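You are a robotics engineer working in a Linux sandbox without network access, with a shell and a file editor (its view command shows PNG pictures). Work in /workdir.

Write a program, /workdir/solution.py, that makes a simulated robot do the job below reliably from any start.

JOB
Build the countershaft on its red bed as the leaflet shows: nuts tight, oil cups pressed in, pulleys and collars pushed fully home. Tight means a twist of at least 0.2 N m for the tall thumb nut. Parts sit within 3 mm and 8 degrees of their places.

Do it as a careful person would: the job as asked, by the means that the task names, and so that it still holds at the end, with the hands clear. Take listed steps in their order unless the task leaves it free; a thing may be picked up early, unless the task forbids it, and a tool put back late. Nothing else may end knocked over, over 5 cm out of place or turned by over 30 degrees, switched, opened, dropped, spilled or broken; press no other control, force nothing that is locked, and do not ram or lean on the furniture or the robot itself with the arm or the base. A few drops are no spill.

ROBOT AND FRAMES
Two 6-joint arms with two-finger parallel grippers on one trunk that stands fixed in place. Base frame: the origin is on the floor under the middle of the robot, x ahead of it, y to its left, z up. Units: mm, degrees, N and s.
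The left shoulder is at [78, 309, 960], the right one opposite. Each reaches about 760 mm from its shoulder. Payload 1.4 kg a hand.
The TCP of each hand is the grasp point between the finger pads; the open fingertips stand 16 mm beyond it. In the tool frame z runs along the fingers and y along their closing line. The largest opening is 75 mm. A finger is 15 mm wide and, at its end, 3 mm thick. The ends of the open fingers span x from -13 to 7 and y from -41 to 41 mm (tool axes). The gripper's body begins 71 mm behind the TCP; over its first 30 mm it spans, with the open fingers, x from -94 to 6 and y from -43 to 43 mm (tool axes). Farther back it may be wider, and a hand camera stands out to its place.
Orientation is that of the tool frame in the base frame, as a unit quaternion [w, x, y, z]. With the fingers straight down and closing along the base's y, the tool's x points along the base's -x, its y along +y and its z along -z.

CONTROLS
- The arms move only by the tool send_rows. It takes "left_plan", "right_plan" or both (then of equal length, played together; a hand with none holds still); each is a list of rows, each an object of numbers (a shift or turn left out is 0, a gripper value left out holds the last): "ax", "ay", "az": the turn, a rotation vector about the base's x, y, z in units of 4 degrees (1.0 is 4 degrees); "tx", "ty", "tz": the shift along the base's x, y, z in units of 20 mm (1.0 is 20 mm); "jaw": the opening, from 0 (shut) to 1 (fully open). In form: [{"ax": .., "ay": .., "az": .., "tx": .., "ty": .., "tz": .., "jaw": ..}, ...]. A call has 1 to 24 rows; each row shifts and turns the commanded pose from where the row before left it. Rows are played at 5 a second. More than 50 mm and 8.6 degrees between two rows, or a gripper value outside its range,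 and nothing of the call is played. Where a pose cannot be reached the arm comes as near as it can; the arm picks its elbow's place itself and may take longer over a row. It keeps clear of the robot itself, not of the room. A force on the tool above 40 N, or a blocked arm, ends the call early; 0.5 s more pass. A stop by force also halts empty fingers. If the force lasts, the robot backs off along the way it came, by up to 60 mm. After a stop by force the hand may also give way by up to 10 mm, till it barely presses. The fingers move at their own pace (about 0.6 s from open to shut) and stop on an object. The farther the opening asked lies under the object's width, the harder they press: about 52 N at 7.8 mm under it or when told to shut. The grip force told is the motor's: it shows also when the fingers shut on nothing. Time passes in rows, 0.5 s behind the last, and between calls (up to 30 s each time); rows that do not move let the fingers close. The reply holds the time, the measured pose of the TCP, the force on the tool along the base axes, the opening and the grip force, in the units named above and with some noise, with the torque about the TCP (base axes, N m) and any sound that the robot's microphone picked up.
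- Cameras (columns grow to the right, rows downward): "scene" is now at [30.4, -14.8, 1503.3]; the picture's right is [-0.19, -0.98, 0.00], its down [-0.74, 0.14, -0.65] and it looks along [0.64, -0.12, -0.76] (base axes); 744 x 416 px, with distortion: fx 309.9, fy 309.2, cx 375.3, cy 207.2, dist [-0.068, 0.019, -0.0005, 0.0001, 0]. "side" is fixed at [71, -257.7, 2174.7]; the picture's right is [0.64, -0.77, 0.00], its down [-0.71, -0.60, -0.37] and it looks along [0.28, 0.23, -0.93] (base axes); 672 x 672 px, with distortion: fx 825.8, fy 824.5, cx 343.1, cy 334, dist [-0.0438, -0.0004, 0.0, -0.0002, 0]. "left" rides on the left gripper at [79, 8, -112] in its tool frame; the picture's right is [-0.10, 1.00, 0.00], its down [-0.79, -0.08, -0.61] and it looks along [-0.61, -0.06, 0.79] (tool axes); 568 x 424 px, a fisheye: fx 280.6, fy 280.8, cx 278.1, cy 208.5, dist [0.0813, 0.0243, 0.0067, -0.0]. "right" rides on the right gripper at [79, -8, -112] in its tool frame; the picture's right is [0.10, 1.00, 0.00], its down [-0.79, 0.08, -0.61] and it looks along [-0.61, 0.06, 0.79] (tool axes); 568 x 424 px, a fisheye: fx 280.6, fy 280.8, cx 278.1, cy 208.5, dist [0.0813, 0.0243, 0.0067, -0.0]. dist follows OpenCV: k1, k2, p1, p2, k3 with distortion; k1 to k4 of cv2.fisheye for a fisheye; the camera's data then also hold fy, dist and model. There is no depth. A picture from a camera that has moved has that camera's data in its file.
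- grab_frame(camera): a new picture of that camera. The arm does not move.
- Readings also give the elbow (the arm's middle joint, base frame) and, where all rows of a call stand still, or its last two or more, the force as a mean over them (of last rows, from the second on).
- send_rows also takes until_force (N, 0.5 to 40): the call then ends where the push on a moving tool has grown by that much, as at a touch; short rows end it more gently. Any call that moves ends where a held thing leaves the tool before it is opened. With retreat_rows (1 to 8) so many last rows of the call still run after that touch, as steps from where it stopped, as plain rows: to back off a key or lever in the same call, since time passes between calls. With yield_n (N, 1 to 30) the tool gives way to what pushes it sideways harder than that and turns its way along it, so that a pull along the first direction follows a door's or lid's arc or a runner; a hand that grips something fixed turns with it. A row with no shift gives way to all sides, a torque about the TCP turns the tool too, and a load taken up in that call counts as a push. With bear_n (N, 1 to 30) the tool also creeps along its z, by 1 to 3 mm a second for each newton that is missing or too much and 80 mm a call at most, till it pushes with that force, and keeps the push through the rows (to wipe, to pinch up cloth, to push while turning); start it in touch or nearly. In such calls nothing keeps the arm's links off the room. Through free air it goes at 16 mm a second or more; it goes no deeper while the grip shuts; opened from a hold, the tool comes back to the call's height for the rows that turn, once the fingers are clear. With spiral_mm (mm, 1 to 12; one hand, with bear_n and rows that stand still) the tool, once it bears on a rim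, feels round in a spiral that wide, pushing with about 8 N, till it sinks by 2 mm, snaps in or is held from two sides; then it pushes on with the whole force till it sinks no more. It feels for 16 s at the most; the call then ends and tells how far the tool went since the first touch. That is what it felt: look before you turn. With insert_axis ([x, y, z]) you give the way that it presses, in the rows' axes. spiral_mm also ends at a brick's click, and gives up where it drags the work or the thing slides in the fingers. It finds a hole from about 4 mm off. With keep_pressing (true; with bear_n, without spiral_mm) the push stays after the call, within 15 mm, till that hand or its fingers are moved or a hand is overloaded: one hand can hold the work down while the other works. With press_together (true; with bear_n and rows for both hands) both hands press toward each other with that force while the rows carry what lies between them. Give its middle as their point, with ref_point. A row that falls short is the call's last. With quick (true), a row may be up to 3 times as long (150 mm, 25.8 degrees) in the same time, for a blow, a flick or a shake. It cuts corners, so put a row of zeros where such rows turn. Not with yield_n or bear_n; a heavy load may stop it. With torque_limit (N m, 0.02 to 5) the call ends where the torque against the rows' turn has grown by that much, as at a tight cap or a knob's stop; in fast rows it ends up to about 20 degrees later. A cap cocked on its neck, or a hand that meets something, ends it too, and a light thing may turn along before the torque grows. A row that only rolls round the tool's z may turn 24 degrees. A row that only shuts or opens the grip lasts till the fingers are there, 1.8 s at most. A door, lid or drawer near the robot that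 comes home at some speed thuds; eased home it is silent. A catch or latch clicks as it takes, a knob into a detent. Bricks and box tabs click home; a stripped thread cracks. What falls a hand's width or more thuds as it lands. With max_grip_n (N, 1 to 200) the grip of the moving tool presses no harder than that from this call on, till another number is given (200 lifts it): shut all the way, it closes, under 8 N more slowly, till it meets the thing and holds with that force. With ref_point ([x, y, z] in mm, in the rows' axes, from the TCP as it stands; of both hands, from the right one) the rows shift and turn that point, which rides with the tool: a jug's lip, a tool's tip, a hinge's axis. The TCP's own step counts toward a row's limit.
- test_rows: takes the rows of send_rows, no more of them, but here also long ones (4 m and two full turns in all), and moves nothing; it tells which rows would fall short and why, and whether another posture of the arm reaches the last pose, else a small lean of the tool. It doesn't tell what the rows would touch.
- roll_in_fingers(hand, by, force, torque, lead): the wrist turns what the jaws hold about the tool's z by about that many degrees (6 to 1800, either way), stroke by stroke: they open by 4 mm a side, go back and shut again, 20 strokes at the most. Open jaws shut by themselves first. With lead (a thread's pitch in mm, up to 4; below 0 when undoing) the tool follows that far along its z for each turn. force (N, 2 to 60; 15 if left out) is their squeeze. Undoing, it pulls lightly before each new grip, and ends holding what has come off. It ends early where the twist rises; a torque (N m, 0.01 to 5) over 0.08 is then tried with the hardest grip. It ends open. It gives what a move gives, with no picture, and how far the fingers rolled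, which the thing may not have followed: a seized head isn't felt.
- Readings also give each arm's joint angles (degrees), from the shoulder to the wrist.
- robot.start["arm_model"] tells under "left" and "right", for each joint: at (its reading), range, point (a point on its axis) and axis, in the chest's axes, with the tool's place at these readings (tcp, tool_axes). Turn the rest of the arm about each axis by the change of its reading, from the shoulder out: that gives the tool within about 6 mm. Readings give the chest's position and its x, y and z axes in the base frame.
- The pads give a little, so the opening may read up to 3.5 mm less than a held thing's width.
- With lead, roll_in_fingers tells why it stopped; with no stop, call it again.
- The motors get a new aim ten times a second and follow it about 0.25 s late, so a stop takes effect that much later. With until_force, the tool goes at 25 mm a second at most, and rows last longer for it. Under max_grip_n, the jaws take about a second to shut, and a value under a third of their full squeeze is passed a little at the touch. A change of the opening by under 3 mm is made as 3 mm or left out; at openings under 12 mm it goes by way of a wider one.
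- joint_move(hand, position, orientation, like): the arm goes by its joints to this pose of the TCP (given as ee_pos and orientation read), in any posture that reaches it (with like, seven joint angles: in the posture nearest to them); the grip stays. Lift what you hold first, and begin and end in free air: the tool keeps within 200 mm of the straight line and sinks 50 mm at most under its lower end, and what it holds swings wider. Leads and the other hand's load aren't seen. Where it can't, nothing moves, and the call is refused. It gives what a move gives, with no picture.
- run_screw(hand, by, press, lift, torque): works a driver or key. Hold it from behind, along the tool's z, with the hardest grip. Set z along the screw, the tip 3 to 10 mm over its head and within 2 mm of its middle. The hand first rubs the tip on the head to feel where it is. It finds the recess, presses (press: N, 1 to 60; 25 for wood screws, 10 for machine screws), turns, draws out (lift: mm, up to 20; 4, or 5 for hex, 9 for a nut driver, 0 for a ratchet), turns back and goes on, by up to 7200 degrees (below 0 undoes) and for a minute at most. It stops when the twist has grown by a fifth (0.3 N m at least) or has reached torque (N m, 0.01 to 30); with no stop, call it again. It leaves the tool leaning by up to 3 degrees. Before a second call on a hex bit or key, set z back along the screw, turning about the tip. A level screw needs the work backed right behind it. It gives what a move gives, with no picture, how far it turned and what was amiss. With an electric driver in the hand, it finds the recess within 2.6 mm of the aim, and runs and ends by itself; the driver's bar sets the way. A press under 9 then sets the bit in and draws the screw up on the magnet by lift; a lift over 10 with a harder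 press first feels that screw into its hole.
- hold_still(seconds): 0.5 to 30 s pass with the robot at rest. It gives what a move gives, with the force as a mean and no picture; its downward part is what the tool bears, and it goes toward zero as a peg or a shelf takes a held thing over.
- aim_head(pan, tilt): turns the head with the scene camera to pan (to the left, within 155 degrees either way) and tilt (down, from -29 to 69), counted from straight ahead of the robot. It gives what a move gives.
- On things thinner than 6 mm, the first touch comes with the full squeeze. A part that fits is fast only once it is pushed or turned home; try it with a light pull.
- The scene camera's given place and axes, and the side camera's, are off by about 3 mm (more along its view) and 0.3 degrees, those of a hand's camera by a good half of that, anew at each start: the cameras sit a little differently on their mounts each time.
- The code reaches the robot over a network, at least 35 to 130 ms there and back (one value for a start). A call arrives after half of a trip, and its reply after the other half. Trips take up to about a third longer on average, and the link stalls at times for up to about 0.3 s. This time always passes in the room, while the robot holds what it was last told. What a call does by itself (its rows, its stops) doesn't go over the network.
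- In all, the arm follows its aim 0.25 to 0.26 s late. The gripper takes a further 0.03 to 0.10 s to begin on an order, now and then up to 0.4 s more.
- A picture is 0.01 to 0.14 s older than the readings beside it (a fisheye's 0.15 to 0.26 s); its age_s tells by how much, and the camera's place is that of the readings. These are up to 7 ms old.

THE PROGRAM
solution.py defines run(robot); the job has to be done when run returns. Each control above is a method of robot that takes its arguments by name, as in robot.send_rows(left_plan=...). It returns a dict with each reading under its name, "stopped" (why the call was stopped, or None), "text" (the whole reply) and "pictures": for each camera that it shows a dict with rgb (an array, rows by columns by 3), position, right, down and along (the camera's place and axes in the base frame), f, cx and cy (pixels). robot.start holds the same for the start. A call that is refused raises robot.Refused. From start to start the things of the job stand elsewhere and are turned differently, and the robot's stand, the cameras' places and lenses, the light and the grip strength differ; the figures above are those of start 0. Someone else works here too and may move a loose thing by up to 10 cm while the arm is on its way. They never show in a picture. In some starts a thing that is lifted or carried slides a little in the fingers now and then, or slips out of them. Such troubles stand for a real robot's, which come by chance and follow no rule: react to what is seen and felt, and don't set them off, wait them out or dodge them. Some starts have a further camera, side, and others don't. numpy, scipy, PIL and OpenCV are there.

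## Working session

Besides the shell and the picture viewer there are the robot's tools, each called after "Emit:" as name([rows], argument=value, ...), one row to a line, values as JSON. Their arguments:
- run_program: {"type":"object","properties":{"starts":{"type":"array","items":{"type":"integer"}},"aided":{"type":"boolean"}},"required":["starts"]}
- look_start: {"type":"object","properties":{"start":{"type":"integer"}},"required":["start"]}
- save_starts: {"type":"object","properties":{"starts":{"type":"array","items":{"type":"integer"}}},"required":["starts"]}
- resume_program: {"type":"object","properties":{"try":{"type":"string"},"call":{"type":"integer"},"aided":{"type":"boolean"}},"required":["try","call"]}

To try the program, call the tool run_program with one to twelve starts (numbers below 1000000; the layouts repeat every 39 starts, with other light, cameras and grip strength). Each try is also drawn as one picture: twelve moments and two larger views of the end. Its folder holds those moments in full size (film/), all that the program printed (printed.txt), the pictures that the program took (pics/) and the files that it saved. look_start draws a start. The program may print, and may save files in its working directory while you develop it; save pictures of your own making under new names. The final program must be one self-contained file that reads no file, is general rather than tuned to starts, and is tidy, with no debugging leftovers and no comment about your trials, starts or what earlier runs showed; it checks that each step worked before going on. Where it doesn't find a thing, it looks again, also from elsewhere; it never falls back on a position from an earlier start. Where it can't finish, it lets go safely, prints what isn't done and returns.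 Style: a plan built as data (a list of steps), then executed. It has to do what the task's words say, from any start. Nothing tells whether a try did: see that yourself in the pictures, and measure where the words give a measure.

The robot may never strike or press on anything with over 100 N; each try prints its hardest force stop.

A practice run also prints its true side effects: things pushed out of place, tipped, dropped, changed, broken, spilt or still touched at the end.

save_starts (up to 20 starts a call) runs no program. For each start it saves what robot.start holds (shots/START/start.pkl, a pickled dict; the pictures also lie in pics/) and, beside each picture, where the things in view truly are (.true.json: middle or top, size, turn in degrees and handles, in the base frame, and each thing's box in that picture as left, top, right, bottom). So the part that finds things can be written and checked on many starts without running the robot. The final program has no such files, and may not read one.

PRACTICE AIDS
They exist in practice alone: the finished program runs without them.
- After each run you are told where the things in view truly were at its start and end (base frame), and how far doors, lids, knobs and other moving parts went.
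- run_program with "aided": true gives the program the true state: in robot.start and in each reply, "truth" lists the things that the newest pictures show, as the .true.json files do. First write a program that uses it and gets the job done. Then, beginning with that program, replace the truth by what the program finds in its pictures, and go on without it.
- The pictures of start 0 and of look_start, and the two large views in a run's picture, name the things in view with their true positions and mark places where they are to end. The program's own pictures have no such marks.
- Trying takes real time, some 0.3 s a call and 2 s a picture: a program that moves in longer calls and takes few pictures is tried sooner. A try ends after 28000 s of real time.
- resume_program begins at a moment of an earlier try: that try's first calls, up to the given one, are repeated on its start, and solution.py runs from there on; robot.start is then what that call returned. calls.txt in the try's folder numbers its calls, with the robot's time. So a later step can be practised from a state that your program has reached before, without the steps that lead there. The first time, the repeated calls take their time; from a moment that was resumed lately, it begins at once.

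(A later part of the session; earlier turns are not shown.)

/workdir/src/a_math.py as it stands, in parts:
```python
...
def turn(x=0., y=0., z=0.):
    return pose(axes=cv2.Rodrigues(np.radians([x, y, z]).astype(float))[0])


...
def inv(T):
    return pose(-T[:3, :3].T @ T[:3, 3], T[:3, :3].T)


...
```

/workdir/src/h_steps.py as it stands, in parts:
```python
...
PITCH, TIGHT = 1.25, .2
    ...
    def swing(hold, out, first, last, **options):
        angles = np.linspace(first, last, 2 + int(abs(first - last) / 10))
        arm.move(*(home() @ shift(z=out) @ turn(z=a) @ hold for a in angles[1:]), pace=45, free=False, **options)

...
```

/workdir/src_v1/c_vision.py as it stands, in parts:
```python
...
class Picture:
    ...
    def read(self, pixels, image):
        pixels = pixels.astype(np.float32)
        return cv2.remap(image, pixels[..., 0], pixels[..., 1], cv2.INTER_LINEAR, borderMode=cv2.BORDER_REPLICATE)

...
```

```bash
cd /workdir; cat src/e_world.py src/f_holds.py src/g_moves.py; echo ------; head -50 src/f_hands.py
```

```text
# ---------------------------------------------------------------- the bench as it is known

STILL = (.15, .15, 0, 0, 0, .1)


class Relief:
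    """How high things stand over the bench, with a margin round them."""
    CORNER, SIZE = np.array([300, -620]), (1300, 600)

    def __init__(self, things):
        heights = np.full(self.SIZE, BENCH, np.float32)
        faces = [face for t in things for slab in t.shape.slabs for face in slab.faces(t.T)]
        for corners in sorted(faces, key=lambda c: c[:, 2].max()):
            cv2.fillConvexPoly(heights, np.round(corners[:, :2] - self.CORNER).astype(np.int32), corners[:, 2].max())
        self.heights = cv2.dilate(heights, cv2.getStructuringElement(cv2.MORPH_ELLIPSE, (13, 13)))

    def under(self, points):
        u, v = np.clip(np.round(points[:, :2] - self.CORNER), 0, np.array(self.SIZE[::-1]) - 1).astype(int).T
        return self.heights[v, u]


class Bench:
    def __init__(self, robot):
        self.robot = robot
        self.arms = {hand: Arm(robot, hand) for hand in HANDS}
        self.things, self.fixtures, self.placed, self.busy = [], [], {}, None

    def distance(self, points, without=None):
        """How far points are from the bench's top and the things on it, up to 15."""
        near = np.minimum(points[..., 2] - BENCH, 15)
        low, high = points.reshape(-1, 3).min(0), points.reshape(-1, 3).max(0)
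        for thing in self.things + self.fixtures:
            middle = apply(thing.T, thing.shape.centre)
            if thing is not without and norm(middle - np.clip(middle, low, high)) < thing.shape.radius + 15:
                near = np.minimum(near, thing.shape.distance(apply(inv(thing.T), points)))
        return near

    def look(self, arm, wide=False):
        """Takes a picture with the hand's camera, and corrects the arm's body and the things by it."""
        picture = Picture(self.robot.grab_frame(camera=arm.hand)['pictures'][arm.hand])
        arm.mask(picture)
        held = [arm.held] if arm.held else []
        before, results = [t.T for t in self.things], []
        for search in (False, True)[wide:]:
            picture.T = arm.tool @ arm.mount
            for thing, T in zip(self.things, before):
                thing.T = T
            if search:
                self.register(picture)
            for thing in held:
                thing.T = picture.T @ inv(arm.mount) @ arm.grip
            match = fit(picture, (2, 2, 2, .6, .6, .6), self.things, held)
            results.append((match, picture.T, [(t.T, t.match, t.seen) for t in self.things + held]))
            if match > .68:
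                break
        match, picture.T, states = max(results, key=lambda r: r[0])
        for thing, state in zip(self.things + held, states):
            thing.T, thing.match, thing.seen = state
        arm.learn(picture.T @ inv(arm.mount))
        if held:
            arm.grip = arm.mount @ inv(picture.T) @ arm.held.T
        return picture, match

    def register(self, picture):
        """Brings a camera pose that is far off near enough for fitting."""
        solids = [(t.shape, inv(picture.T) @ t.T) for t in self.things]
        outlines = [picture.outline(shape, M, spacing=6) for shape, M in solids]
        points = np.vstack([apply(M, o[0]) for o, (_, M) in zip(outlines, solids)])
        tangents = np.vstack([o[1] @ M[:3, :3].T for o, (_, M) in zip(outlines, solids)])
        maps, tries = edge_maps(picture, 2), []
        for roll in (-6, -3, 0, 3, 6):
            for z in (-12, 0, 12):
                M = shift(z=z) @ turn(z=roll)
                score, (u, v) = slide(picture, maps, apply(M, points), tangents @ M[:3, :3].T, 44)
                tries.append((score, picture.T @ inv(turn(*np.degrees([-v, u] / picture.focal)) @ M)))
        frozen, results = [Thing(t.kind, t.T, np.zeros(6)) for t in self.things], []
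        for _, picture.T in sorted(tries, key=lambda t: -t[0])[:3]:
            results.append((fit(picture, (15, 15, 15, 4, 4, 4), frozen, widths=(5, 4, 3, 2)), picture.T))
        picture.T = max(results, key=lambda r: r[0])[1]

    def seek(self, picture, thing, poses):
        """Puts a thing at that one of the poses, refined, which the picture bears out best."""
        maps, camera = edge_maps(picture, 1.5), inv(picture.T)
        others = [Thing(t.kind, t.T, np.zeros(6)) for t in self.things
                  if t is not thing and norm(t.place - thing.place) < t.shape.radius + 70]
        blockers, scores = [(t.shape, camera @ t.T) for t in others], []
        for M in camera @ np.array(poses):
            points, tangents, _ = picture.outline(thing.shape, M, blockers, 4)
            scores.append(len(points) and slide(picture, maps, apply(M, points), tangents @ M[:3, :3].T, 0)[0]
                          * len(points) / (len(points) + 10))
        tries = [Thing(thing.kind, poses[k], thing.slack) for k in np.argsort(scores)[-3:]]
        for trial in tries:
            fit(picture, np.zeros(6), others + [trial], widths=(2, 1.3, .9, .7))
        best = max(tries, key=lambda t: t.match * t.seen / (t.seen + 10))
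        thing.T, thing.match, thing.seen = best.T, best.match, best.seen


# ---------------------------------------------------------------- how the parts are held

TIP, SPARE = 16., 14.
TILTS = range(20, 63, 3)
Hold = collections.namedtuple('Hold', 'cost width T')
Kind = collections.namedtuple('Kind', 'weight twins holds')


def hand_points(opening):
    """Points on the fingers, the gripper's body, the camera and the wrist, and the berth that each needs."""
    at = np.r_[np.linspace(0, 2, 7), np.linspace(2.3, 7, 10)]
    z, front, thickness, back = (np.interp(at, range(len(FINGER)), column) for column in FINGER.T)
    fingers = [np.c_[front + share * (back - front), side * (opening / 2 + t * thickness), z]
               for side in (-1, 1) for share, t in ((0, 0), (0, 1), (.5, 0), (.5, .7), (1, 0), (1, .4))]
    body = np.array(np.meshgrid(np.linspace(-94, 6, 7), np.linspace(-43, 43, 7), (-71, -100))).reshape(3, -1).T
    camera = np.array(np.meshgrid((55, 75, 95), (-28, -10, 10, 28), (-102, -135))).reshape(3, -1).T
    wrist = [np.c_[arc(45, 0, 330, 12, (-44, 0)), np.full(12, z)] for z in (-135, -170, -205)]
    points = np.vstack([*fingers, body, camera, *wrist])
    return points, np.interp(points[:, 2], (-71, -20), (5, 0))


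def pinch(tip, axes, short=0.):
    """The tool's pose with its fingertips so far short of a point."""
    return shift(*tip) @ axes @ shift(z=-TIP - short)


def about(axis, count):
    return np.array([turn(**{axis: a}) for a in np.arange(count) * 360 / count])


def by_faces(width, tip, short, ways=(0,)):
    return [Hold(t / 10, width, pinch(tip, aim(t, yaw), short)) for t in TILTS for yaw in ways]


def by_head(width, height):
    return [Hold(t / 10, width, turn(z=yaw) @ pinch((3, 0, height), aim(t))) for t in TILTS for yaw in range(-75, 76, 15)]


def by_rim(width, outward, cost):
    leans = [(0, 180), (10, 180), (20, 180), (30, 180), (15, 0), (30, 0), (45, 0)]
    return [Hold(cost + abs(round_) / 20, width, pinch((0, outward, 0), turn(y=round_) @ aim(lean, -90, roll), -4))
            for round_ in range(-90, 91, 10) for lean, roll in leans]


WHEEL = (about('y', 36)[:, None] @ about('z', 2)).reshape(-1, 4, 4)
KINDS = {
    'lower shell': Kind(.3, about('z', 2), by_faces(34.8, (1, 0, -13), 0)),
    'upper shell': Kind(.3, about('z', 2), by_faces(34.8, (0, 0, 0), 13.2)),
    'cap': Kind(1.2, about('z', 2), by_faces(28, (0, 0, 0), 19.5)),
    'shaft': Kind(5, WHEEL, [Hold((t + lean / 2) / 10, 24, pinch((0, 0, 0), turn(y=-t) @ aim(lean, yaw), -8))
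                             for t in range(0, 46, 5) for lean in range(0, 46, 15) for yaw in (-90, 90)]),
    'nut': Kind(.4, about('z', 24), by_head(24.6, 19)),
    'oil cup': Kind(.2, about('z', 24), by_head(16.5, 16)),
    'spacer': Kind(.3, WHEEL, by_rim(26, 2, 0)),
    'collar': Kind(.5, WHEEL, by_faces(12, (0, 0, 0), 9.8, (0, 180))),
    'vee pulley': Kind(2.5, WHEEL, by_faces(19.6, (0, 0, 0), 11.5, (0, 180))),
    'flanged pulley': Kind(3.2, WHEEL, by_faces(29.6, (0, 0, 0), 11.5, (0, 180))),
}


def free_turns(thing):
    """Which of a thing's shifts and turns can be told from its looks."""
    count = len(KINDS[thing.kind].twins)
    return np.array([1, 1, 1, 1, count < 30, count != 24])


def rate(bench, arm, poses, openings, wanted, moves=(), without=None):
    """Scores tool poses by the arm's ease there and after each of the moves, and by the hand's berth."""
    scores = np.min([arm.body.ease(move @ poses) for move in (np.eye(4), *moves)], 0)
    openings = np.broadcast_to(openings, len(poses))
    for opening in np.unique(openings):
        rows = (scores > -99) & (openings == opening)
        if rows.any():
            points, berth = hand_points(opening)
            clear = (bench.distance(apply(poses[rows], points), without) - berth).min(1)
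            scores[rows] += np.where(clear > 0, 2 * np.minimum(clear - wanted, 0), -99)
    return scores


def choose_hold(bench, arm, thing, seat, moves):
    """The hold that best suits both the part where it lies and its seat: score, hold and the part's twin pose."""
    kind, best = KINDS[thing.kind], (-50, None, None)
    costs, widths, holds = (np.array(column) for column in zip(*kind.holds))
    there = rate(bench, arm, seat @ holds, widths + 4, 2, moves, thing) - costs
    here = (thing.T @ kind.twins)[:, None] @ holds
    swing = np.degrees(np.arccos(np.clip(((here * (seat @ holds))[..., :3, :3].sum((2, 3)) - 1) / 2, -1, 1)))
    hopes = np.where(here[..., 2, 2] < -.4, there - swing / 40, -99)
    bounds = hopes + arm.body.ease(here)
    ranked = np.argsort(-bounds, axis=None)
    for first in range(0, len(ranked), 100):
        twin, k = np.unravel_index(ranked[first:first + 100], hopes.shape)
        if bounds[twin[0], k[0]] <= best[0]:
            break
        scores = hopes[twin, k] + rate(bench, arm, here[twin, k], widths[k] + SPARE, 4, [shift(z=70)], thing)
        n = scores.argmax()
        if scores[n] > best[0]:
            best = scores[n], kind.holds[k[n]], thing.T @ kind.twins[twin[n]]
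    return best


# ---------------------------------------------------------------- taking and placing

def travel(bench, arm, goal, opening=None):
    """Goes up, across over everything, and down to a pose."""
    relief, end = Relief(bench.things), arm.body.solve(goal)
    if end is None:
        raise Trouble(f'the {arm.hand} arm cannot reach {np.round(goal[:3, 3])}')
    points = hand_points(max(arm.opening, opening or 0))[0]
    if arm.held:
        points = np.vstack([points, apply(arm.grip, arm.held.shape.corners[::3])])
    count = 3 + int(norm(gap(arm.tool, goal) * np.repeat([1, 3], 3)) / 8)
    poses = np.array([arm.body.at(q) for q in np.linspace(arm.joints, end, count)])
    need = poses[:, 2, 3] + 14 + [(relief.under(p) - p[:, 2]).max() for p in apply(poses, points)]
    need = ndimage.maximum_filter1d(need, 5, mode='nearest')
    need[[0, -1]] = np.maximum(need[[0, -1]], poses[[0, -1], 2, 3])
    heights = np.minimum(np.maximum.accumulate(need), np.maximum.accumulate(need[::-1])[::-1])
    poses[:, 2, 3] = np.maximum(heights, np.linspace(poses[0, 2, 3], goal[2, 3], count))
    arm.move(*poses, goal, opening=opening)


def park(bench, arm):
    travel(bench, arm, shift(390, 400 * arm.side, 930) @ aim(15))


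def take(bench, arm, thing, hold):
    """Grips a thing and lifts it a little."""
    travel(bench, arm, thing.T @ hold.T @ shift(z=-35), hold.width + SPARE)
    thing.slack = np.array([1, 1, .1, 0, 0, 1.5]) * free_turns(thing)
    bench.look(arm)
    arm.move(thing.T @ hold.T @ shift(z=-2.5), pace=12)
    bench.look(arm)
    ok = arm.reach(thing.T @ hold.T, across=1.5, upright=1, tries=10)
    print('  take', thing.kind, ok, gap(arm.tool, thing.T @ hold.T).round(1), 'c', bench.robot.n)  #D
    arm.jaws(0)
    if abs(arm.opening - hold.width) > 2.5:
        raise Trouble(f'the fingers missed the {thing.kind}')
    thing.slack = np.array([.7, 1, .15, 1, 1, 1.5]) * free_turns(thing)
    bench.look(arm)
    bench.things.remove(thing)
    arm.held, arm.grip, arm.load = thing, inv(arm.tool) @ thing.T, KINDS[thing.kind].weight
    print('  opening', arm.opening, arm.reply[arm.hand + '_finger_force'], 'hold off', gap(hold.T, inv(arm.grip)).round(1))  #D
    arm.move(shift(z=30) @ arm.tool, pace=12, free=False)
    thing.slack = np.array([1, .4, 1, 1, 3, 1]) * free_turns(thing)
    bench.look(arm)
    thing.slack = np.array([.2, .2, .2, .2, .3, .2]) * free_turns(thing)


def offset(arm, seat, way):
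    """How far the held thing is from its seat along the way in, and its shift across that."""
    miss = (arm.tool @ arm.grip)[:3, 3] - seat[:3, 3]
    return -miss @ way, miss - (miss @ way) * way


def peck(bench, arm, seat, way, rim, force, tries=16):
    """Brings the held thing in past its rim. No joint turns back within a stroke, so strokes repeat well,
    and each is corrected by where the last one ended. After misses they spread out round the aim."""
    def joints(out, aside=0.):
        q = arm.body.solve(shift(*(aside - out * way)) @ seat() @ inv(arm.grip))
        if q is None:
            raise Trouble(f'the {arm.hand} arm cannot reach the place of the {arm.held.kind}')
        return q

    sense = np.where(joints(rim - 3) < joints(rim + 3), -1, 1)
    plane = np.array([unit(np.cross(way, [1, 0, 0])), unit(np.cross(way, np.cross(way, [1, 0, 0])))])
    fix, misses = np.zeros(3), 0
    for attempt in range(tries):
        near = joints(rim + 3.5, fix)
        far = near - sense * np.maximum(sense * (near - joints(rim + 16, fix)), .8)
        if attempt:
            back = shift(*(-way * max(rim + 9 - offset(arm, seat(), way)[0], 1))) @ arm.tool
            arm.move(back, arm.body.at(far), pace=12, free=False)
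        else:
            travel(bench, arm, arm.body.at(far))
            bench.look(arm)
        target = .5 * np.sqrt(max(misses - 1, 0)) * np.array([np.cos(2.4 * misses), np.sin(2.4 * misses)]) @ plane
        near, end = joints(rim + 3.5, fix + target), joints(rim - 3, fix + target)
        lead = arm.lead([near - sense, near])[0] - near
        arm.send([far + (near - far) * share + lead for share in (.25, .5, .7, .85, .95, 1, 1)])
        out, across = offset(arm, seat(), way)
        print('  air %.1f' % (out - rim), across, target)  #D
        if norm(across - target) < 1.1 + .1 * attempt:
            arm.send([q + lead for q in np.linspace(near, end, 4)[1:]])
            start, point = arm.order, (arm.tool @ arm.grip)[:3, 3]
            arm.press(force * way, point)
            if offset(arm, seat(), way)[0] > rim - 4:
                arm.press(force * way, point, (1.3, 1.6, 2, 2, 1), start)
            bench.look(arm)
            out, across = offset(arm, seat(), way)
            print('  peck', attempt, round(out - rim, 1), across, 'part', untwist(inv(seat()) @ arm.tool @ arm.grip))  #D
            if out < rim - 3.2:
                return
            misses += 1
        fix -= .8 * (across - target)
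    raise Trouble(f'the {arm.held.kind} does not go in')


def nudge(arm, seat, way):
    """Eases the held thing along a way, a little harder each time, till it is level with its seat."""
    step = .15
    for _ in range(16):
        out = offset(arm, seat, way)[0]
        if out < .4:
            return
        arm.press(step * way, (arm.tool @ arm.grip)[:3, 3], (1, 1))
        step = min(1.4 * step, .4) if out - offset(arm, seat, way)[0] < .15 else .12
        print('   nudge %.2f' % offset(arm, seat, way)[0])  #D


def let_go(bench, arm, spare=10):
    thing, arm.load = arm.held, 0.
    thing.T = arm.tool @ arm.grip
    arm.jaws(arm.opening + spare)
    arm.held = None
    bench.things.append(thing)


def withdraw(bench, arm):
    arm.move(arm.tool @ shift(z=-35), pace=12, free=False)
    return bench.look(arm)[0]


def survey(bench, arm, point):
    """Looks at a point of the bed from the front, past the open fingers."""
    yaw = np.degrees(np.arctan2(*(point - arm.chain.points[0])[1::-1]))
    poses = np.array([pinch(point + 45 * UP, aim(t, (yaw + 2 * heading(bench.bed.T)) / 3), 25) for t in TILTS])
    travel(bench, arm, poses[np.argmax(arm.body.ease(poses) - np.arange(len(poses)) / 9)], OPEN)
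    return bench.look(arm)[0]
------


# ---------------------------------------------------------------- how the parts are held

EASY = np.array([15., 50, 70, 20, 90, 0])
TIP = 16.


def hand_points(opening):
    """Points on the fingers, the gripper's body and the camera, in the tool frame."""
    at = np.r_[np.linspace(0, 2, 7), np.linspace(2.3, 7, 10)]
    z, front, thickness, back = (np.interp(at, range(len(FINGER)), column) for column in FINGER.T)
    fingers = [np.c_[front + share * (back - front), side * (opening / 2 + t * thickness), z]
               for side in (-1, 1) for share, t in ((0, 0), (0, 1), (.5, 0), (.5, .7), (1, 0), (1, .4))]
    body = np.array(np.meshgrid(np.linspace(-94, 6, 7), np.linspace(-43, 43, 7), (-71, -100))).reshape(3, -1).T
    camera = np.array(np.meshgrid((55, 75, 95), (-28, -10, 10, 28), (-102, -135))).reshape(3, -1).T
    return np.vstack([*fingers, body, camera])


def pinch(tip, axes, short=0.):
    """The tool's pose with its fingertips so far short of a point."""
    return shift(*tip) @ axes @ shift(z=-TIP - short)


def about(axis, count):
    return [turn(**{axis: a}) for a in np.arange(count) * 360 / count]


TILTS = range(20, 63, 3)


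class Kind:
    """How a part is handled: its width in the fingers, its weight, the ways to hold it with a cost for each,
    and the turns after which it is the same as before."""

    def __init__(self, width, weight, holds, twins, spare=14):
        self.width, self.weight, self.holds, self.twins, self.spare = width, weight, holds, twins, spare


KINDS = {
    'lower shell': Kind(34.8, .3, [(t / 10, pinch((1, 0, -13), aim(t))) for t in TILTS], about('z', 2)),
    'upper shell': Kind(34.8, .3, [(t / 10, pinch((0, 0, 0), aim(t), 13.2)) for t in TILTS], about('z', 2)),
    'cap': Kind(28, 1.2, [(t / 10, pinch((0, 0, 0), aim(t), 19.5)) for t in TILTS], about('z', 2)),
    'shaft': Kind(24, 5, [((t + s / 2) / 10, pinch((0, 0, 0), turn(y=-t) @ aim(s, yaw), -8))
                          for t in range(0, 46, 5) for s in range(0, 46, 15) for yaw in (-90, 90)],
                  [a @ b for a in about('y', 36) for b in about('z', 2)]),
    'nut': Kind(24.6, .4, [((t + abs(yaw) / 4) / 10, turn(z=yaw) @ pinch((3, 0, 19), aim(t)))
                           for t in TILTS for yaw in range(-60, 61, 15)], about('z', 24)),
    'oil cup': Kind(16.5, .2, [((t + abs(yaw) / 2) / 10, turn(z=yaw) @ pinch((3, 0, 16), aim(t)))
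                               for t in TILTS for yaw in range(-30, 31, 10)], about('z', 24)),
```

```bash
cd /workdir; cat src/h_steps.py src/j_plan.py dev.py xc.py x8.py plancheck.py off.py
```

```text
# ---------------------------------------------------------------- the ways to put a part in its place

PITCH, TIGHT = 1.25, .2


def gauge(bench, picture, thing, home, axis=2, reach=12):
    """Finds a part at its home or some way out along an axis; gives its shift and turn from there."""
    thing.slack = np.array([.5, 1, 1, 1, 3, 1]) * free_turns(thing)
    bench.seek(picture, thing, [home @ pose(out * np.eye(3)[axis]) for out in np.arange(-1.5, reach, 1.5)])
    thing.slack = .1 * free_turns(thing)
    print('  gauge', thing.kind, round(thing.match, 2), untwist(inv(home) @ thing.T))  #D
    return untwist(inv(home) @ thing.T)


def lay(bench, arm, step, home):
    """Lowers a shell, the shaft or a cap into its seat."""
    thing = arm.held
    outward = np.sign(step.at[1, 3]) * home()[:3, 1] * (thing.kind == 'upper shell')
    peck(bench, arm, lambda: shift(*(1.5 * outward)) @ home(), -UP, step.rim, 3)
    if outward.any():
        arm.send([arm.eased] * 3)
        nudge(arm, home(), -outward)
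    out = offset(arm, home(), -UP)[0]
    if out > 2:
        arm.move(shift(z=-out) @ arm.tool, pace=6, free=False)
    arm.press(-6 * UP, (arm.tool @ arm.grip)[:3, 3], start=arm.eased)
    print('  laid', untwist(inv(home()) @ arm.tool @ arm.grip))  #D
    let_go(bench, arm)
    miss = gauge(bench, withdraw(bench, arm), thing, home())
    if norm(miss[:3]) > 2.2 or norm(miss[3:]) > 9:
        raise Trouble(f'the {thing.kind} is not seated')


def press_in(bench, arm, step, home):
    """Sets an oil cup in its hole and presses till it snaps in."""
    cup, snaps = arm.held, arm.snaps
    peck(bench, arm, home, -UP, step.rim, 3)
    start = arm.eased
    for force in (10, 15, 20, 25, 29, 33):
        if arm.snaps == snaps:
            arm.press(-force * UP, (arm.tool @ arm.grip)[:3, 3], (.85, 1, 1, 1), start)
            print('  press', force, untwist(inv(home()) @ arm.tool @ arm.grip), arm.reply[arm.hand + '_force'])  #D
    arm.send([(arm.order + arm.q) / 2, arm.q])
    let_go(bench, arm)
    miss = gauge(bench, withdraw(bench, arm), cup, home())
    if arm.snaps == snaps or norm(miss[:3]) > 2.5:
        raise Trouble('the oil cup is not pressed in')


def widest_sweep(bench, arm, nut, home):
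    """The hold on a nut's head that can swing farthest round it, and the ends of that swing."""
    angles, best = np.arange(-120, 121, 6), (-99, None, 0, 0)
    for tilt in TILTS:
        hold = pinch((3, 0, 19.5), aim(tilt))
        poses = np.array([home @ turn(z=a) @ hold for a in angles])
        runs, count = ndimage.label(rate(bench, arm, poses, 36, 1.5, [shift(z=30)], nut) > -2.5)
        for run in range(1, count + 1):
            low, high = angles[runs == run][[0, -1]]
            middle, half = (low + high) / 2, min((high - low) / 2, 60)
            if 2 * half - tilt > best[0]:
                best = 2 * half - tilt, hold, middle + half, middle - half
    if best[2] - best[3] < 24:
        raise Trouble('there is no room to turn the nut')
    return best[1:]


def screw_on(bench, arm, step, home):
    """Sets a nut on its stud, starts the thread, and turns it down stroke by stroke till it is tight."""
    nut = arm.held

    def swing(hold, out, first, last, **options):
        angles = np.linspace(first, last, 2 + int(abs(first - last) / 10))
        arm.move(*(home() @ shift(z=out) @ turn(z=a) @ hold for a in angles[1:]), pace=45, free=False, **options)

    def height():
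        nut.slack = np.array([.05, .05, 1, 0, 0, 0])
        bench.look(arm)
        nut.slack = np.full(6, .02) * free_turns(nut)
        return (inv(home()) @ nut.T)[2, 3]

    peck(bench, arm, home, -UP, step.rim, 3)
    arm.load = -4.
    swing(inv(arm.grip), step.rest, 0, -60)
    let_go(bench, arm)
    nut.T = home() @ shift(z=step.rest - .3)
    withdraw(bench, arm)
    hold, first, last = widest_sweep(bench, arm, nut, home())
    print('  sweep', np.degrees(np.arccos(-hold[2, 2])).round(), first, last)  #D
    travel(bench, arm, home() @ shift(z=step.rest) @ turn(z=first) @ hold @ shift(z=-25), 36)
    out, lead, twisted = height(), PITCH * (first - last) / 360, 0
    arm.move(home() @ shift(z=out) @ turn(z=first) @ hold, pace=12)
    for _ in range(int(2 * step.rest / lead)):
        strokes = min(int(out / lead - 1), 5)
        for _ in range(strokes):
            arm.load = -2. * (out > step.rest - 1.5)
            swing(hold, out, first, last, opening=0)
            out, arm.load = out - lead, 0.
            swing(hold, out, last, first, opening=36)
        if strokes < 1:
            arm.jaws(0)
            angles = np.linspace(first, last, 2 + int((first - last) / 12))
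            for a, b in zip(angles, angles[1:]):
                swing(hold, out, a, b)
                twisted += twisted > 0 or arm.reply[arm.hand + '_torque'][2] > TIGHT
                print('   twist', arm.reply[arm.hand + '_torque'], arm.reply[arm.hand + '_finger_force'], gap(home() @ shift(z=out) @ turn(z=b) @ hold, arm.tool).round(1))  #D
                if twisted > 5:
                    break
            arm.jaws(36)
            if twisted > 5:
                break
            swing(hold, out, last, first)
        nut.T = home() @ shift(z=out)
        out = height()
        print('  nut at %.2f' % out, round(nut.match, 2), gap(home() @ shift(z=out) @ turn(z=first) @ hold, arm.tool).round(1))  #D
    miss = gauge(bench, withdraw(bench, arm), nut, home())
    if twisted < 6 or miss[2] > 1.5:
        raise Trouble('the nut is not tight')


def pokes(kind):
    """Poses in a ring's frame with a fingertip on its outer face at either side of the shaft, and their costs."""
    face = shift(y=SHAPES[kind].corners[:, 1].max())
    leans = [(lean, 180, 6.5) for lean in (10, 20, 30, 40)] + [(lean, 0, -6.5) for lean in (50, 60)]
    return zip(*[(abs(round_) / 20 + (lean == 10), face @ turn(y=round_) @ aim(lean, -90, roll) @ shift(-edge, 0, -TIP))
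                 for round_ in range(-90, 91, 10) for lean, roll, edge in leans])


def push_home(bench, arm, ring, home, out, force):
    """Pushes a ring along the shaft with the fingertips."""
    opening, way = min(ring.shape.corners[:, 0].max() + 7.5, 30), -home()[:3, 1]
    costs, poses = map(np.array, pokes(ring.kind))
    scores = rate(bench, arm, home() @ poses, opening, 1, [shift(*(-(out + 10) * way))], ring) - costs
    poke = poses[scores.argmax()]
    print('  push', arm.hand, scores.max().round(1), (home() @ poke)[:3, :3].T.ravel(), out)  #D
    if scores.max() < -50:
        raise Trouble(f'the {arm.hand} hand cannot push the {ring.kind}')
    travel(bench, arm, home() @ shift(y=out + 10) @ poke @ shift(z=-30), opening)
    bench.look(arm)
    arm.move(home() @ shift(y=out + 10) @ poke, pace=12)
    arm.reach(home() @ shift(y=out + 4) @ poke, (0, 0, TIP), upright=1.5)
    arm.move(home() @ poke, pace=8, free=False)
    arm.press(force * way, apply(arm.tool, (0, 0, TIP)))
    print('  pushed', untwist(inv(home()) @ arm.tool @ inv(poke)), arm.reply[arm.hand + '_force'])  #D
    arm.send([(arm.order + arm.q) / 2, arm.q])
    clear = shift(*(-8 * way)) @ arm.tool
    arm.move(clear, clear @ shift(z=-30), pace=12, free=False)


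def slide_on(bench, arm, step, home):
    """Threads a ring on the shaft, slides it in as far as the fingers have room, and pushes it home."""
    ring, way = arm.held, -home()[:3, 1]
    peck(bench, arm, home, way, step.rim, 3)
    points, berth = hand_points(arm.opening + 7)
    poses = np.array([home() @ shift(y=out) @ inv(arm.grip) for out in np.arange(offset(arm, home(), way)[0], -1, -.5)])
    count = np.cumprod((bench.distance(apply(poses, points)) - berth).min(1) > 1).sum()
    if count > 2:
        arm.move(poses[count - 1], pace=8, free=False)
    let_go(bench, arm, 7)
    out = gauge(bench, withdraw(bench, arm), ring, home(), 1, step.rim)[1]
    for force in (10, 16, 22):
        push_home(bench, arm, ring, home, max(out, 0), force)
        ring.T, bench.shaft.slack = home(), np.array([.1, 1, .1, .05, 0, .05])
        out = gauge(bench, survey(bench, arm, ring.place), ring, home(), 1, step.rim)[1]
        bench.shaft.slack = .1 * free_turns(bench.shaft)
        if out < 1.2:
            return
    raise Trouble(f'the {ring.kind} is not home')


# ---------------------------------------------------------------- the plan

# A part's home is the pose `at` in the frame of its base. It meets its rim so far out from there along `axis`,
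# and the hand has to bring it as near as `rest`.
Step = collections.namedtuple('Step', 'name kind base at axis rim rest put')
SIDES = {'left': 1, 'right': -1}
STACKS = {'left': ('spacer', 'vee pulley', 'collar'), 'right': ('flanged pulley', 'collar')}


def ring_step(kind, side):
    widths = [round(np.ptp(SHAPES[k].corners[:, 1]) + .3) for k in STACKS[side][:STACKS[side].index(kind) + 1]]
    at = turn(z=90 - 90 * SIDES[side]) @ shift(y=SHOULDER + sum(widths) - widths[-1] / 2)
    rim = SHAFT_END - SHOULDER - sum(widths[:-1])
    return Step(f'{side} {kind}', kind, 'shaft', at, 1, rim, rim - 8, slide_on)


PLAN = [
    *(Step(f'{side} lower shell', 'lower shell', 'bed', shift(0, s * PEDESTAL, AXIS), 2, 10.2, 0, lay) for side, s in SIDES.items()),
    Step('shaft', 'shaft', 'bed', shift(z=AXIS - .6), 2, 7, 0, lay),
    *(Step(f'{side} upper shell', 'upper shell', 'bed', shift(0, s * PEDESTAL, AXIS), 2, 6.3, 0, lay) for side, s in SIDES.items()),
    *(Step(f'{side} cap', 'cap', 'bed', shift(0, s * PEDESTAL, AXIS), 2, STUD_TOP - AXIS, 0, lay) for side, s in SIDES.items()),
    *(Step(f'{side} {row} nut', 'nut', 'bed', shift(x, s * PEDESTAL, AXIS + EAR), 2, STUD_TOP - AXIS - EAR, 7.4, screw_on)
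      for side, s in SIDES.items() for row, x in (('rear', STUD), ('front', -STUD))),
    *(Step(f'{side} oil cup', 'oil cup', f'{side} cap', shift(z=18.5), 2, CAP_TOP - 18.5, 0, press_in) for side in SIDES),
    ring_step('spacer', 'left'),
    ring_step('vee pulley', 'left'),
    ring_step('flanged pulley', 'right'),
    ring_step('collar', 'left'),
    ring_step('collar', 'right'),
]


def install(bench, step):
    def home():
        return bench.placed[step.base].T @ step.at
    out = np.eye(3)[step.axis]
    seat = home() @ pose(step.rest * out)
    moves = [home() @ pose((step.rim + 20) * out) @ inv(seat)] + [seat @ turn(z=-60) @ inv(seat)] * (step.put is screw_on)
    options = []
    for thing in bench.things:
        if thing.kind == step.kind and thing not in bench.placed.values():
            for arm in bench.arms.values():
                score, hold, T = choose_hold(bench, arm, thing, seat, moves)
                across = max(0, -arm.side * (thing.place[1] - seat[1, 3])) + max(0, -arm.side * step.at[1, 3])
                options.append((score - across / 50, arm, thing, hold, T))
    score, arm, thing, hold, T = max(options, key=lambda o: o[0])
    if hold is None:
        raise Trouble(f'no hand can take the {step.kind} to its place')
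    thing.T = T
    print('==', step.name, arm.hand, 'score %.1f' % score, thing.place, 'z', (T @ hold.T)[:3, 2], (seat @ hold.T)[:3, 2], 'c', bench.robot.n, 't', bench.robot.clock)  #D
    use(bench, arm)
    take(bench, arm, thing, hold)
    step.put(bench, arm, step, home)
    bench.placed[step.name] = thing


def use(bench, arm):
    """Clears the other arm out of the way."""
    if bench.busy not in (None, arm):
        park(bench, bench.busy)
    bench.busy = arm


# ------------- DEV ONLY
import pickle, time
np.set_printoptions(precision=2, suppress=True, linewidth=200)
_print = print; _log = open('log.txt', 'w', buffering=1)
def print(*a): _print(*a, file=_log)
class Counted:
    def __init__(s, robot, n=0): s.r, s.start, s.Refused, s.n, s.pics = robot, robot.start, robot.Refused, n, 0
    def __getattr__(s, k):
        def call(**kw):
            s.n += 1; r = getattr(s.r, k)(**kw); s.last = r
            odd = [l for l in r['text'].split('\n') if l and not l.startswith(('left_', 'right_', 'chest', 'head', 'clock', 'left joints', 'right joints', 'truth'))]
            if odd and k != 'grab_frame': print('   !', k, [l[:300] for l in odd])
            s.truth = r.get('truth', None) or s.__dict__.get('truth'); s.clock = r.get('clock', s.__dict__.get('clock'))
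            return r
        return call
def overlay(picture, things, name):
    im = cv2.resize(picture.rgb[:290, :, ::-1].copy(), None, fx=3, fy=3, interpolation=cv2.INTER_CUBIC)
    solids = [(t.shape, inv(picture.T) @ t.T) for t in things]
    for k, (s, M) in enumerate(solids):
        if norm(apply(M, s.centre)) - s.radius > 400: continue
        p = picture.outline(s, M, solids[:k] + solids[k + 1:], 4)[0]
        if len(p):
            for u, v in picture.project(apply(M, p)): cv2.circle(im, (int((u + .5) * 48 - 8), int((v + .5) * 48 - 8)), 10, (255, 255, 0), -1, cv2.LINE_AA, 4)
    cv2.imwrite(name, im[::-1, ::-1], [cv2.IMWRITE_JPEG_QUALITY, 88])
_look = Bench.look
def look(self, arm, *a, **k):
    T0, g0 = arm.tool, arm.grip
    pre = dict(things=[(t.kind, t.T, t.slack) for t in self.things], held=arm.held and (arm.held.kind, arm.grip), tool=arm.tool, mount=arm.mount, q=arm.q, order=arm.order, pull=arm.pull, opening=arm.opening, hand=arm.hand, load=arm.load, call=self.robot.n + 1, reply={k: v for k, v in arm.reply.items() if k not in ('pictures', 'truth', 'text')})
    picture, match = _look(self, arm, *a, **k); self.robot.pics += 1
    shot = dict(self.robot.last['pictures'][arm.hand]); shot['rgb'] = cv2.imencode('.png', shot['rgb'])[1]
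    pickle.dump(dict(pre, shot=shot, after=arm.tool, match=match), open(f'l{self.robot.pics}.pkl', 'wb'))
    print(f'  look {self.robot.pics} c{self.robot.n} {arm.hand[0]} m{match:.2f} d', gap(T0, arm.tool).round(1), 'p %.1f' % arm.pull[0], *(('held', round(arm.held.match, 2), gap(g0, arm.grip).round(1)) if arm.held else ()))
    overlay(picture, self.things + ([arm.held] if arm.held else []), f'o{self.robot.pics}.jpg')
    return picture, match
Bench.look = look
def checkpoint(b, name):
    r = b.robot; st = {k: v for k, v in b.__dict__.items() if k != 'robot'}
    def plain(o, memo):
        if isinstance(o, (Thing, Arm, Chain)):
            if id(o) not in memo:
                memo[id(o)] = d = {'__c': type(o).__name__}
                d.update({k: plain(v, memo) for k, v in o.__dict__.items() if k not in ('robot', 'shape', 'reply')})
            return memo[id(o)]
        if isinstance(o, dict): return {k: plain(v, memo) for k, v in o.items()}
        if isinstance(o, (list, tuple)): return type(o)(plain(v, memo) for v in o)
        return o
    pickle.dump((r.n, r.pics, plain(st, {})), open(name + '.ck', 'wb')); print('CHECKPOINT', name, 'call', r.n, 'clock', r.clock)
def restore(robot, path):
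    n, pics, st = pickle.load(open(path, 'rb')); r = Counted(robot, n); r.pics = pics; memo = {}
    def back(o):
        if isinstance(o, dict) and '__c' in o:
            if id(o) not in memo:
                memo[id(o)] = x = object.__new__(globals()[o['__c']])
                x.__dict__.update({k: back(v) for k, v in o.items() if k != '__c'})
                if o['__c'] == 'Thing': x.shape = SHAPES[x.kind]
                if o['__c'] == 'Arm': x.robot = r
            return memo[id(o)]
        if isinstance(o, dict): return {k: back(v) for k, v in o.items()}
        if isinstance(o, (list, tuple)): return type(o)(back(v) for v in o)
        return o
    b = object.__new__(Bench); b.__dict__.update(back(st)); b.robot = r
    return b
def from_truth(b, s=None):
    th = b.robot.start['truth']; th = th['things'] if isinstance(th, dict) else th
    def at(n, z):
        t = [t for t in th if n in t['name']][0]; return shift(*t['centre'][:2], z) @ turn(z=t['yaw'] + 90)
    b.bed = Thing('bed', at('bed', 740), (1, 1, 0, 0, 0, 1)); b.shaft = Thing('shaft', at('stepped', 773.9), (1, 1, .3, 0, 0, 1))
    b.things = [b.bed, b.shaft, Thing('rest', at('stepped', 740), (1, 1, 0, 0, 0, 1)), Thing('tray', shift(570, 280, 740), STILL), Thing('tray', shift(570, -220, 740), STILL)]
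    L = []
    for y, s in ((212, 1), (-152, -1)):
        L += [('lower shell', 465, y, 773.9), ('upper shell', 530, y, 752), ('cap', 615, y, 752), ('nut', 465, y + 68 * s, 752), ('nut', 530, y + 68 * s, 752), ('oil cup', 615, y + 68 * s, 754)]
    L += [('spacer', 464.5, 348, 765.2), ('vee pulley', 550.6, 348, 781), ('collar', 635.5, 348, 766.4), ('flanged pulley', 499.2, -288, 778.8), ('collar', 600.3, -288, 766.4)]
    b.things += [Thing(k, shift(*p), (.5, .5, 0, 0, 0, 0 if k in ('nut', 'oil cup') else 1)) for k, *p in L]
def setup(robot):
    b=Bench(Counted(robot)); from_truth(b); b.placed['bed']=b.bed
    b.fixtures=[Thing('chocks',shift(*t.place[:2],752),np.zeros(6)) for t in b.things if t.kind in ('spacer','collar','vee pulley','flanged pulley')]
    for a in b.arms.values():
        a.jump(shift(420,30+300*a.side,960)@aim(10)); a.move(shift(560,30+230*a.side,900)@aim(30)); b.look(a,True); b.look(a)
        a.move(shift(480,30+130*a.side,900)@aim(25,-20*a.side)); b.look(a,True); park(b,a)
    for t in b.things: t.slack=np.array(STILL)*(np.array(t.slack)>0)
    return b
def resync(b):
    for a in b.arms.values(): a.jump(a.chain.at(a.q))
def report(b):
    r=b.robot.grab_frame(camera='scene').get('truth') or []; r=r['things'] if isinstance(r,dict) else r
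    bed=[x for x in r if 'bed' in x['name']]
    if bed:
        B=inv(shift(*bed[0]['centre'][:2],740)@turn(z=bed[0]['yaw']+90))
        for x in r: print('  T',x['name'],apply(B,x['centre']).round(1),x['yaw']-bed[0]['yaw'],x['tilt'])
def go(b):
    t0=time.time()
    for k,step in enumerate(PLAN):
        if step.name in b.placed: continue
        try: install(b,step)
        except Trouble as e:
            print('TROUBLE',step.name,e); _print('TROUBLE',step.name,e); checkpoint(b,'trouble'); time.sleep(3); report(b); return
        checkpoint(b,'s%d'%k)
    park(b,b.busy); report(b); _print('done',round(time.time()-t0),'cpu',round(time.process_time()))
def run(robot): go(setup(robot))
exec(open("lib.py").read()); exec(open("off.py").read().replace("from lib import *",""))
import time,builtins
L=[int(x) for x in sys.argv[1:]] or [0,1,5,18,22,25]
for n in L:
    b=Bench(Fake(n)); b.robot.clock=0; x,y,w=BEDS[n]
    b.bed=Thing('bed',shift(x,y,740)@turn(z=w),STILL); b.placed['bed']=b.bed
    t=[t for t in truth_of(n) if 'stepped' in t['name']][0]; S=lambda z:shift(*t['centre'][:2],z)@turn(z=t['yaw']+90)
    b.shaft=Thing('shaft',S(773.9),STILL)
    b.things=[b.bed,b.shaft,Thing('rest',S(740),STILL),Thing('tray',shift(570,280,740),STILL),Thing('tray',shift(570,-220,740),STILL)]+[Thing(k,shift(*p),STILL) for k,*p in TRAYL]
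    b.fixtures=[Thing('chocks',shift(*t.place[:2],752),np.zeros(6)) for t in b.things if t.kind in ('spacer','collar','vee pulley','flanged pulley')]
    out=[]; t0=time.time()
    def take(bench,arm,thing,hold): arm.held=thing; arm.hh=hold; out.append('%s %s%s'%(thing.kind[:3],arm.hand[0],'*' if (thing.place[1]-30)*arm.side<-60 else ''))
    def use(*a): pass
    def pr(*a):
        if a[0]=='==': pr.s=a[3][6:]
    print=pr
    def mkput(orig):
        def put(bench,arm,step,home):
            out[-1]+=' %s t%d'%(pr.s,np.degrees(np.arccos(-(home()@arm.hh.T)[2,2]))); arm.held.T=home()
            if orig is screw_on_:
                h,f,l=widest_sweep(bench,arm,arm.held,home()); out[-1]+=' sw%d/%d'%(np.degrees(np.arccos(-h[2,2])),f-l)
            if orig is slide_on:
                c,p=map(np.array,pokes(step.kind)); out[-1]+=' pk%.1f'%(rate(bench,arm,home()@p,22,1,[shift(*(20*home()[:3,1]))],arm.held)-c).max()
        return put
    screw_on_=globals().get('screw_on_',screw_on)
    for step in PLAN:
        put=mkput(step.put)
        if step.put is screw_on_: screw_on=put
        try: install(b,step._replace(put=put))
        except Trouble as e: out.append('!!'+step.name+str(e)); p=[t for t in b.things if t.kind==step.kind and t not in b.placed.values()][0]; p.T=b.placed[step.base].T@step.at; b.placed[step.name]=p
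    builtins.print(n,BEDS[n],'%.0fs'%(time.time()-t0),' | '.join(out))
from lib import *
class Fake:
    def __init__(s,n): s.start=start(n); s.n=0
def truth_of(n):
    d=json.load(open(f'/workdir/shots/{n}/pics/000_scene.true.json')); return d['things'] if isinstance(d,dict) else d
BEDS=np.load('/workdir/beds.npy')
TRAYL=[]
for y, s in ((212, 1), (-152, -1)):
    TRAYL += [('lower shell', 465, y, 773.9), ('upper shell', 530, y, 752), ('cap', 615, y, 752), ('nut', 465, y + 68 * s, 752), ('nut', 530, y + 68 * s, 752), ('oil cup', 615, y + 68 * s, 754)]
TRAYL += [('spacer', 464.5, 348, 765.2), ('vee pulley', 550.6, 348, 781), ('collar', 635.5, 348, 766.4), ('flanged pulley', 499.2, -288, 778.8), ('collar', 600.3, -288, 766.4)]
```

```bash
cd /workdir; mv src/f_hands.py src_v1/f_hands_stale.py; ls src; cat lib.py | head -20; cat rr.sh; python3 - <<'E'
import re
p='src/h_steps.py'; s=open(p).read()
s=s.replace("swing(inv(arm.grip), step.rest, 0, -60)","swing(inv(arm.grip), step.rest, 0, -FIRST_TURN)").replace("PITCH, TIGHT = 1.25, .2","PITCH, TIGHT, FIRST_TURN = 1.25, .2, 36")
open(p,'w').write(s)
p='src/j_plan.py'; s=open(p).read()
s=s.replace("turn(z=-60)","turn(z=-FIRST_TURN)")
open(p,'w').write(s)
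E
./mk.sh x8.py; python3 plancheck.py 25 5
```

```text
a_math.py
b_shapes.py
c_vision.py
d_arm.py
e_world.py
f_holds.py
g_moves.py
h_steps.py
j_plan.py
import glob,pickle,json,sys
exec(''.join(open(f).read() for f in sorted(glob.glob('/workdir/src/[a-x]_*.py'))))
from mont import mont
np.set_printoptions(precision=2,suppress=True,linewidth=200)
def start(s): return pickle.load(open(f'/workdir/shots/{s}/start.pkl','rb'))
def toolpose(rd,h):
    o=rd[h+'_orientation']; return pose(rd[h+'_ee_pos'],Rotation.from_quat(list(o[1:])+[o[0]]).as_matrix())
def lk(run,n):
    d=pickle.load(open(f'/workdir/runs/{run}/l{n}.pkl','rb')); d['shot']['rgb']=cv2.imdecode(d['shot']['rgb'],1); return d
#!/bin/bash
ls -d runs/*_start* | sort | tail -${1:-1}
25 [630.  35.  29.] 2s low l -5.1 t44 | low r -5.7 t47 | sha l -3.4 t45 | upp l -5.1 t44 | upp r -5.4 t47 | cap l -5.2 t44 | cap r -5.4 t47 | nut l -4.1 t38 sw52/108 | nut l -3.1 t29 sw41/120 | nut r -6.6 t58 sw61/66 | nut r -4.7 t47 sw58/102 | oil l -3.5 t34 | oil r -5.8 t50 | spa l -1.2 t17 pk0.0 | vee l -2.8 t20 pk0.0 | fla r -5.7 t50 pk-3.4 | col l -3.1 t22 pk0.0 | col r -5.7 t50 pk-3.5
5 [632.  40. -29.] 1s low l -5.0 t41 | low l* -9.7 t50 | sha l -3.9 t29 | upp l -4.8 t41 | upp l* -13.9 t52 | cap l -4.8 t41 | !!right capno hand can take the cap to its place | nut l -5.6 t56 sw61/84 | nut l -4.1 t41 sw50/102 | nut r -4.7 t47 sw52/84 | nut r -3.8 t38 sw52/108 | oil l -4.4 t44 | oil r -5.1 t47 | spa l -3.7 t50 pk-3.0 | vee l -5.4 t47 pk-3.5 | fla r -3.9 t32 pk0.0 | col l -5.4 t47 pk-3.5 | col r -4.2 t34 pk0.0
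```

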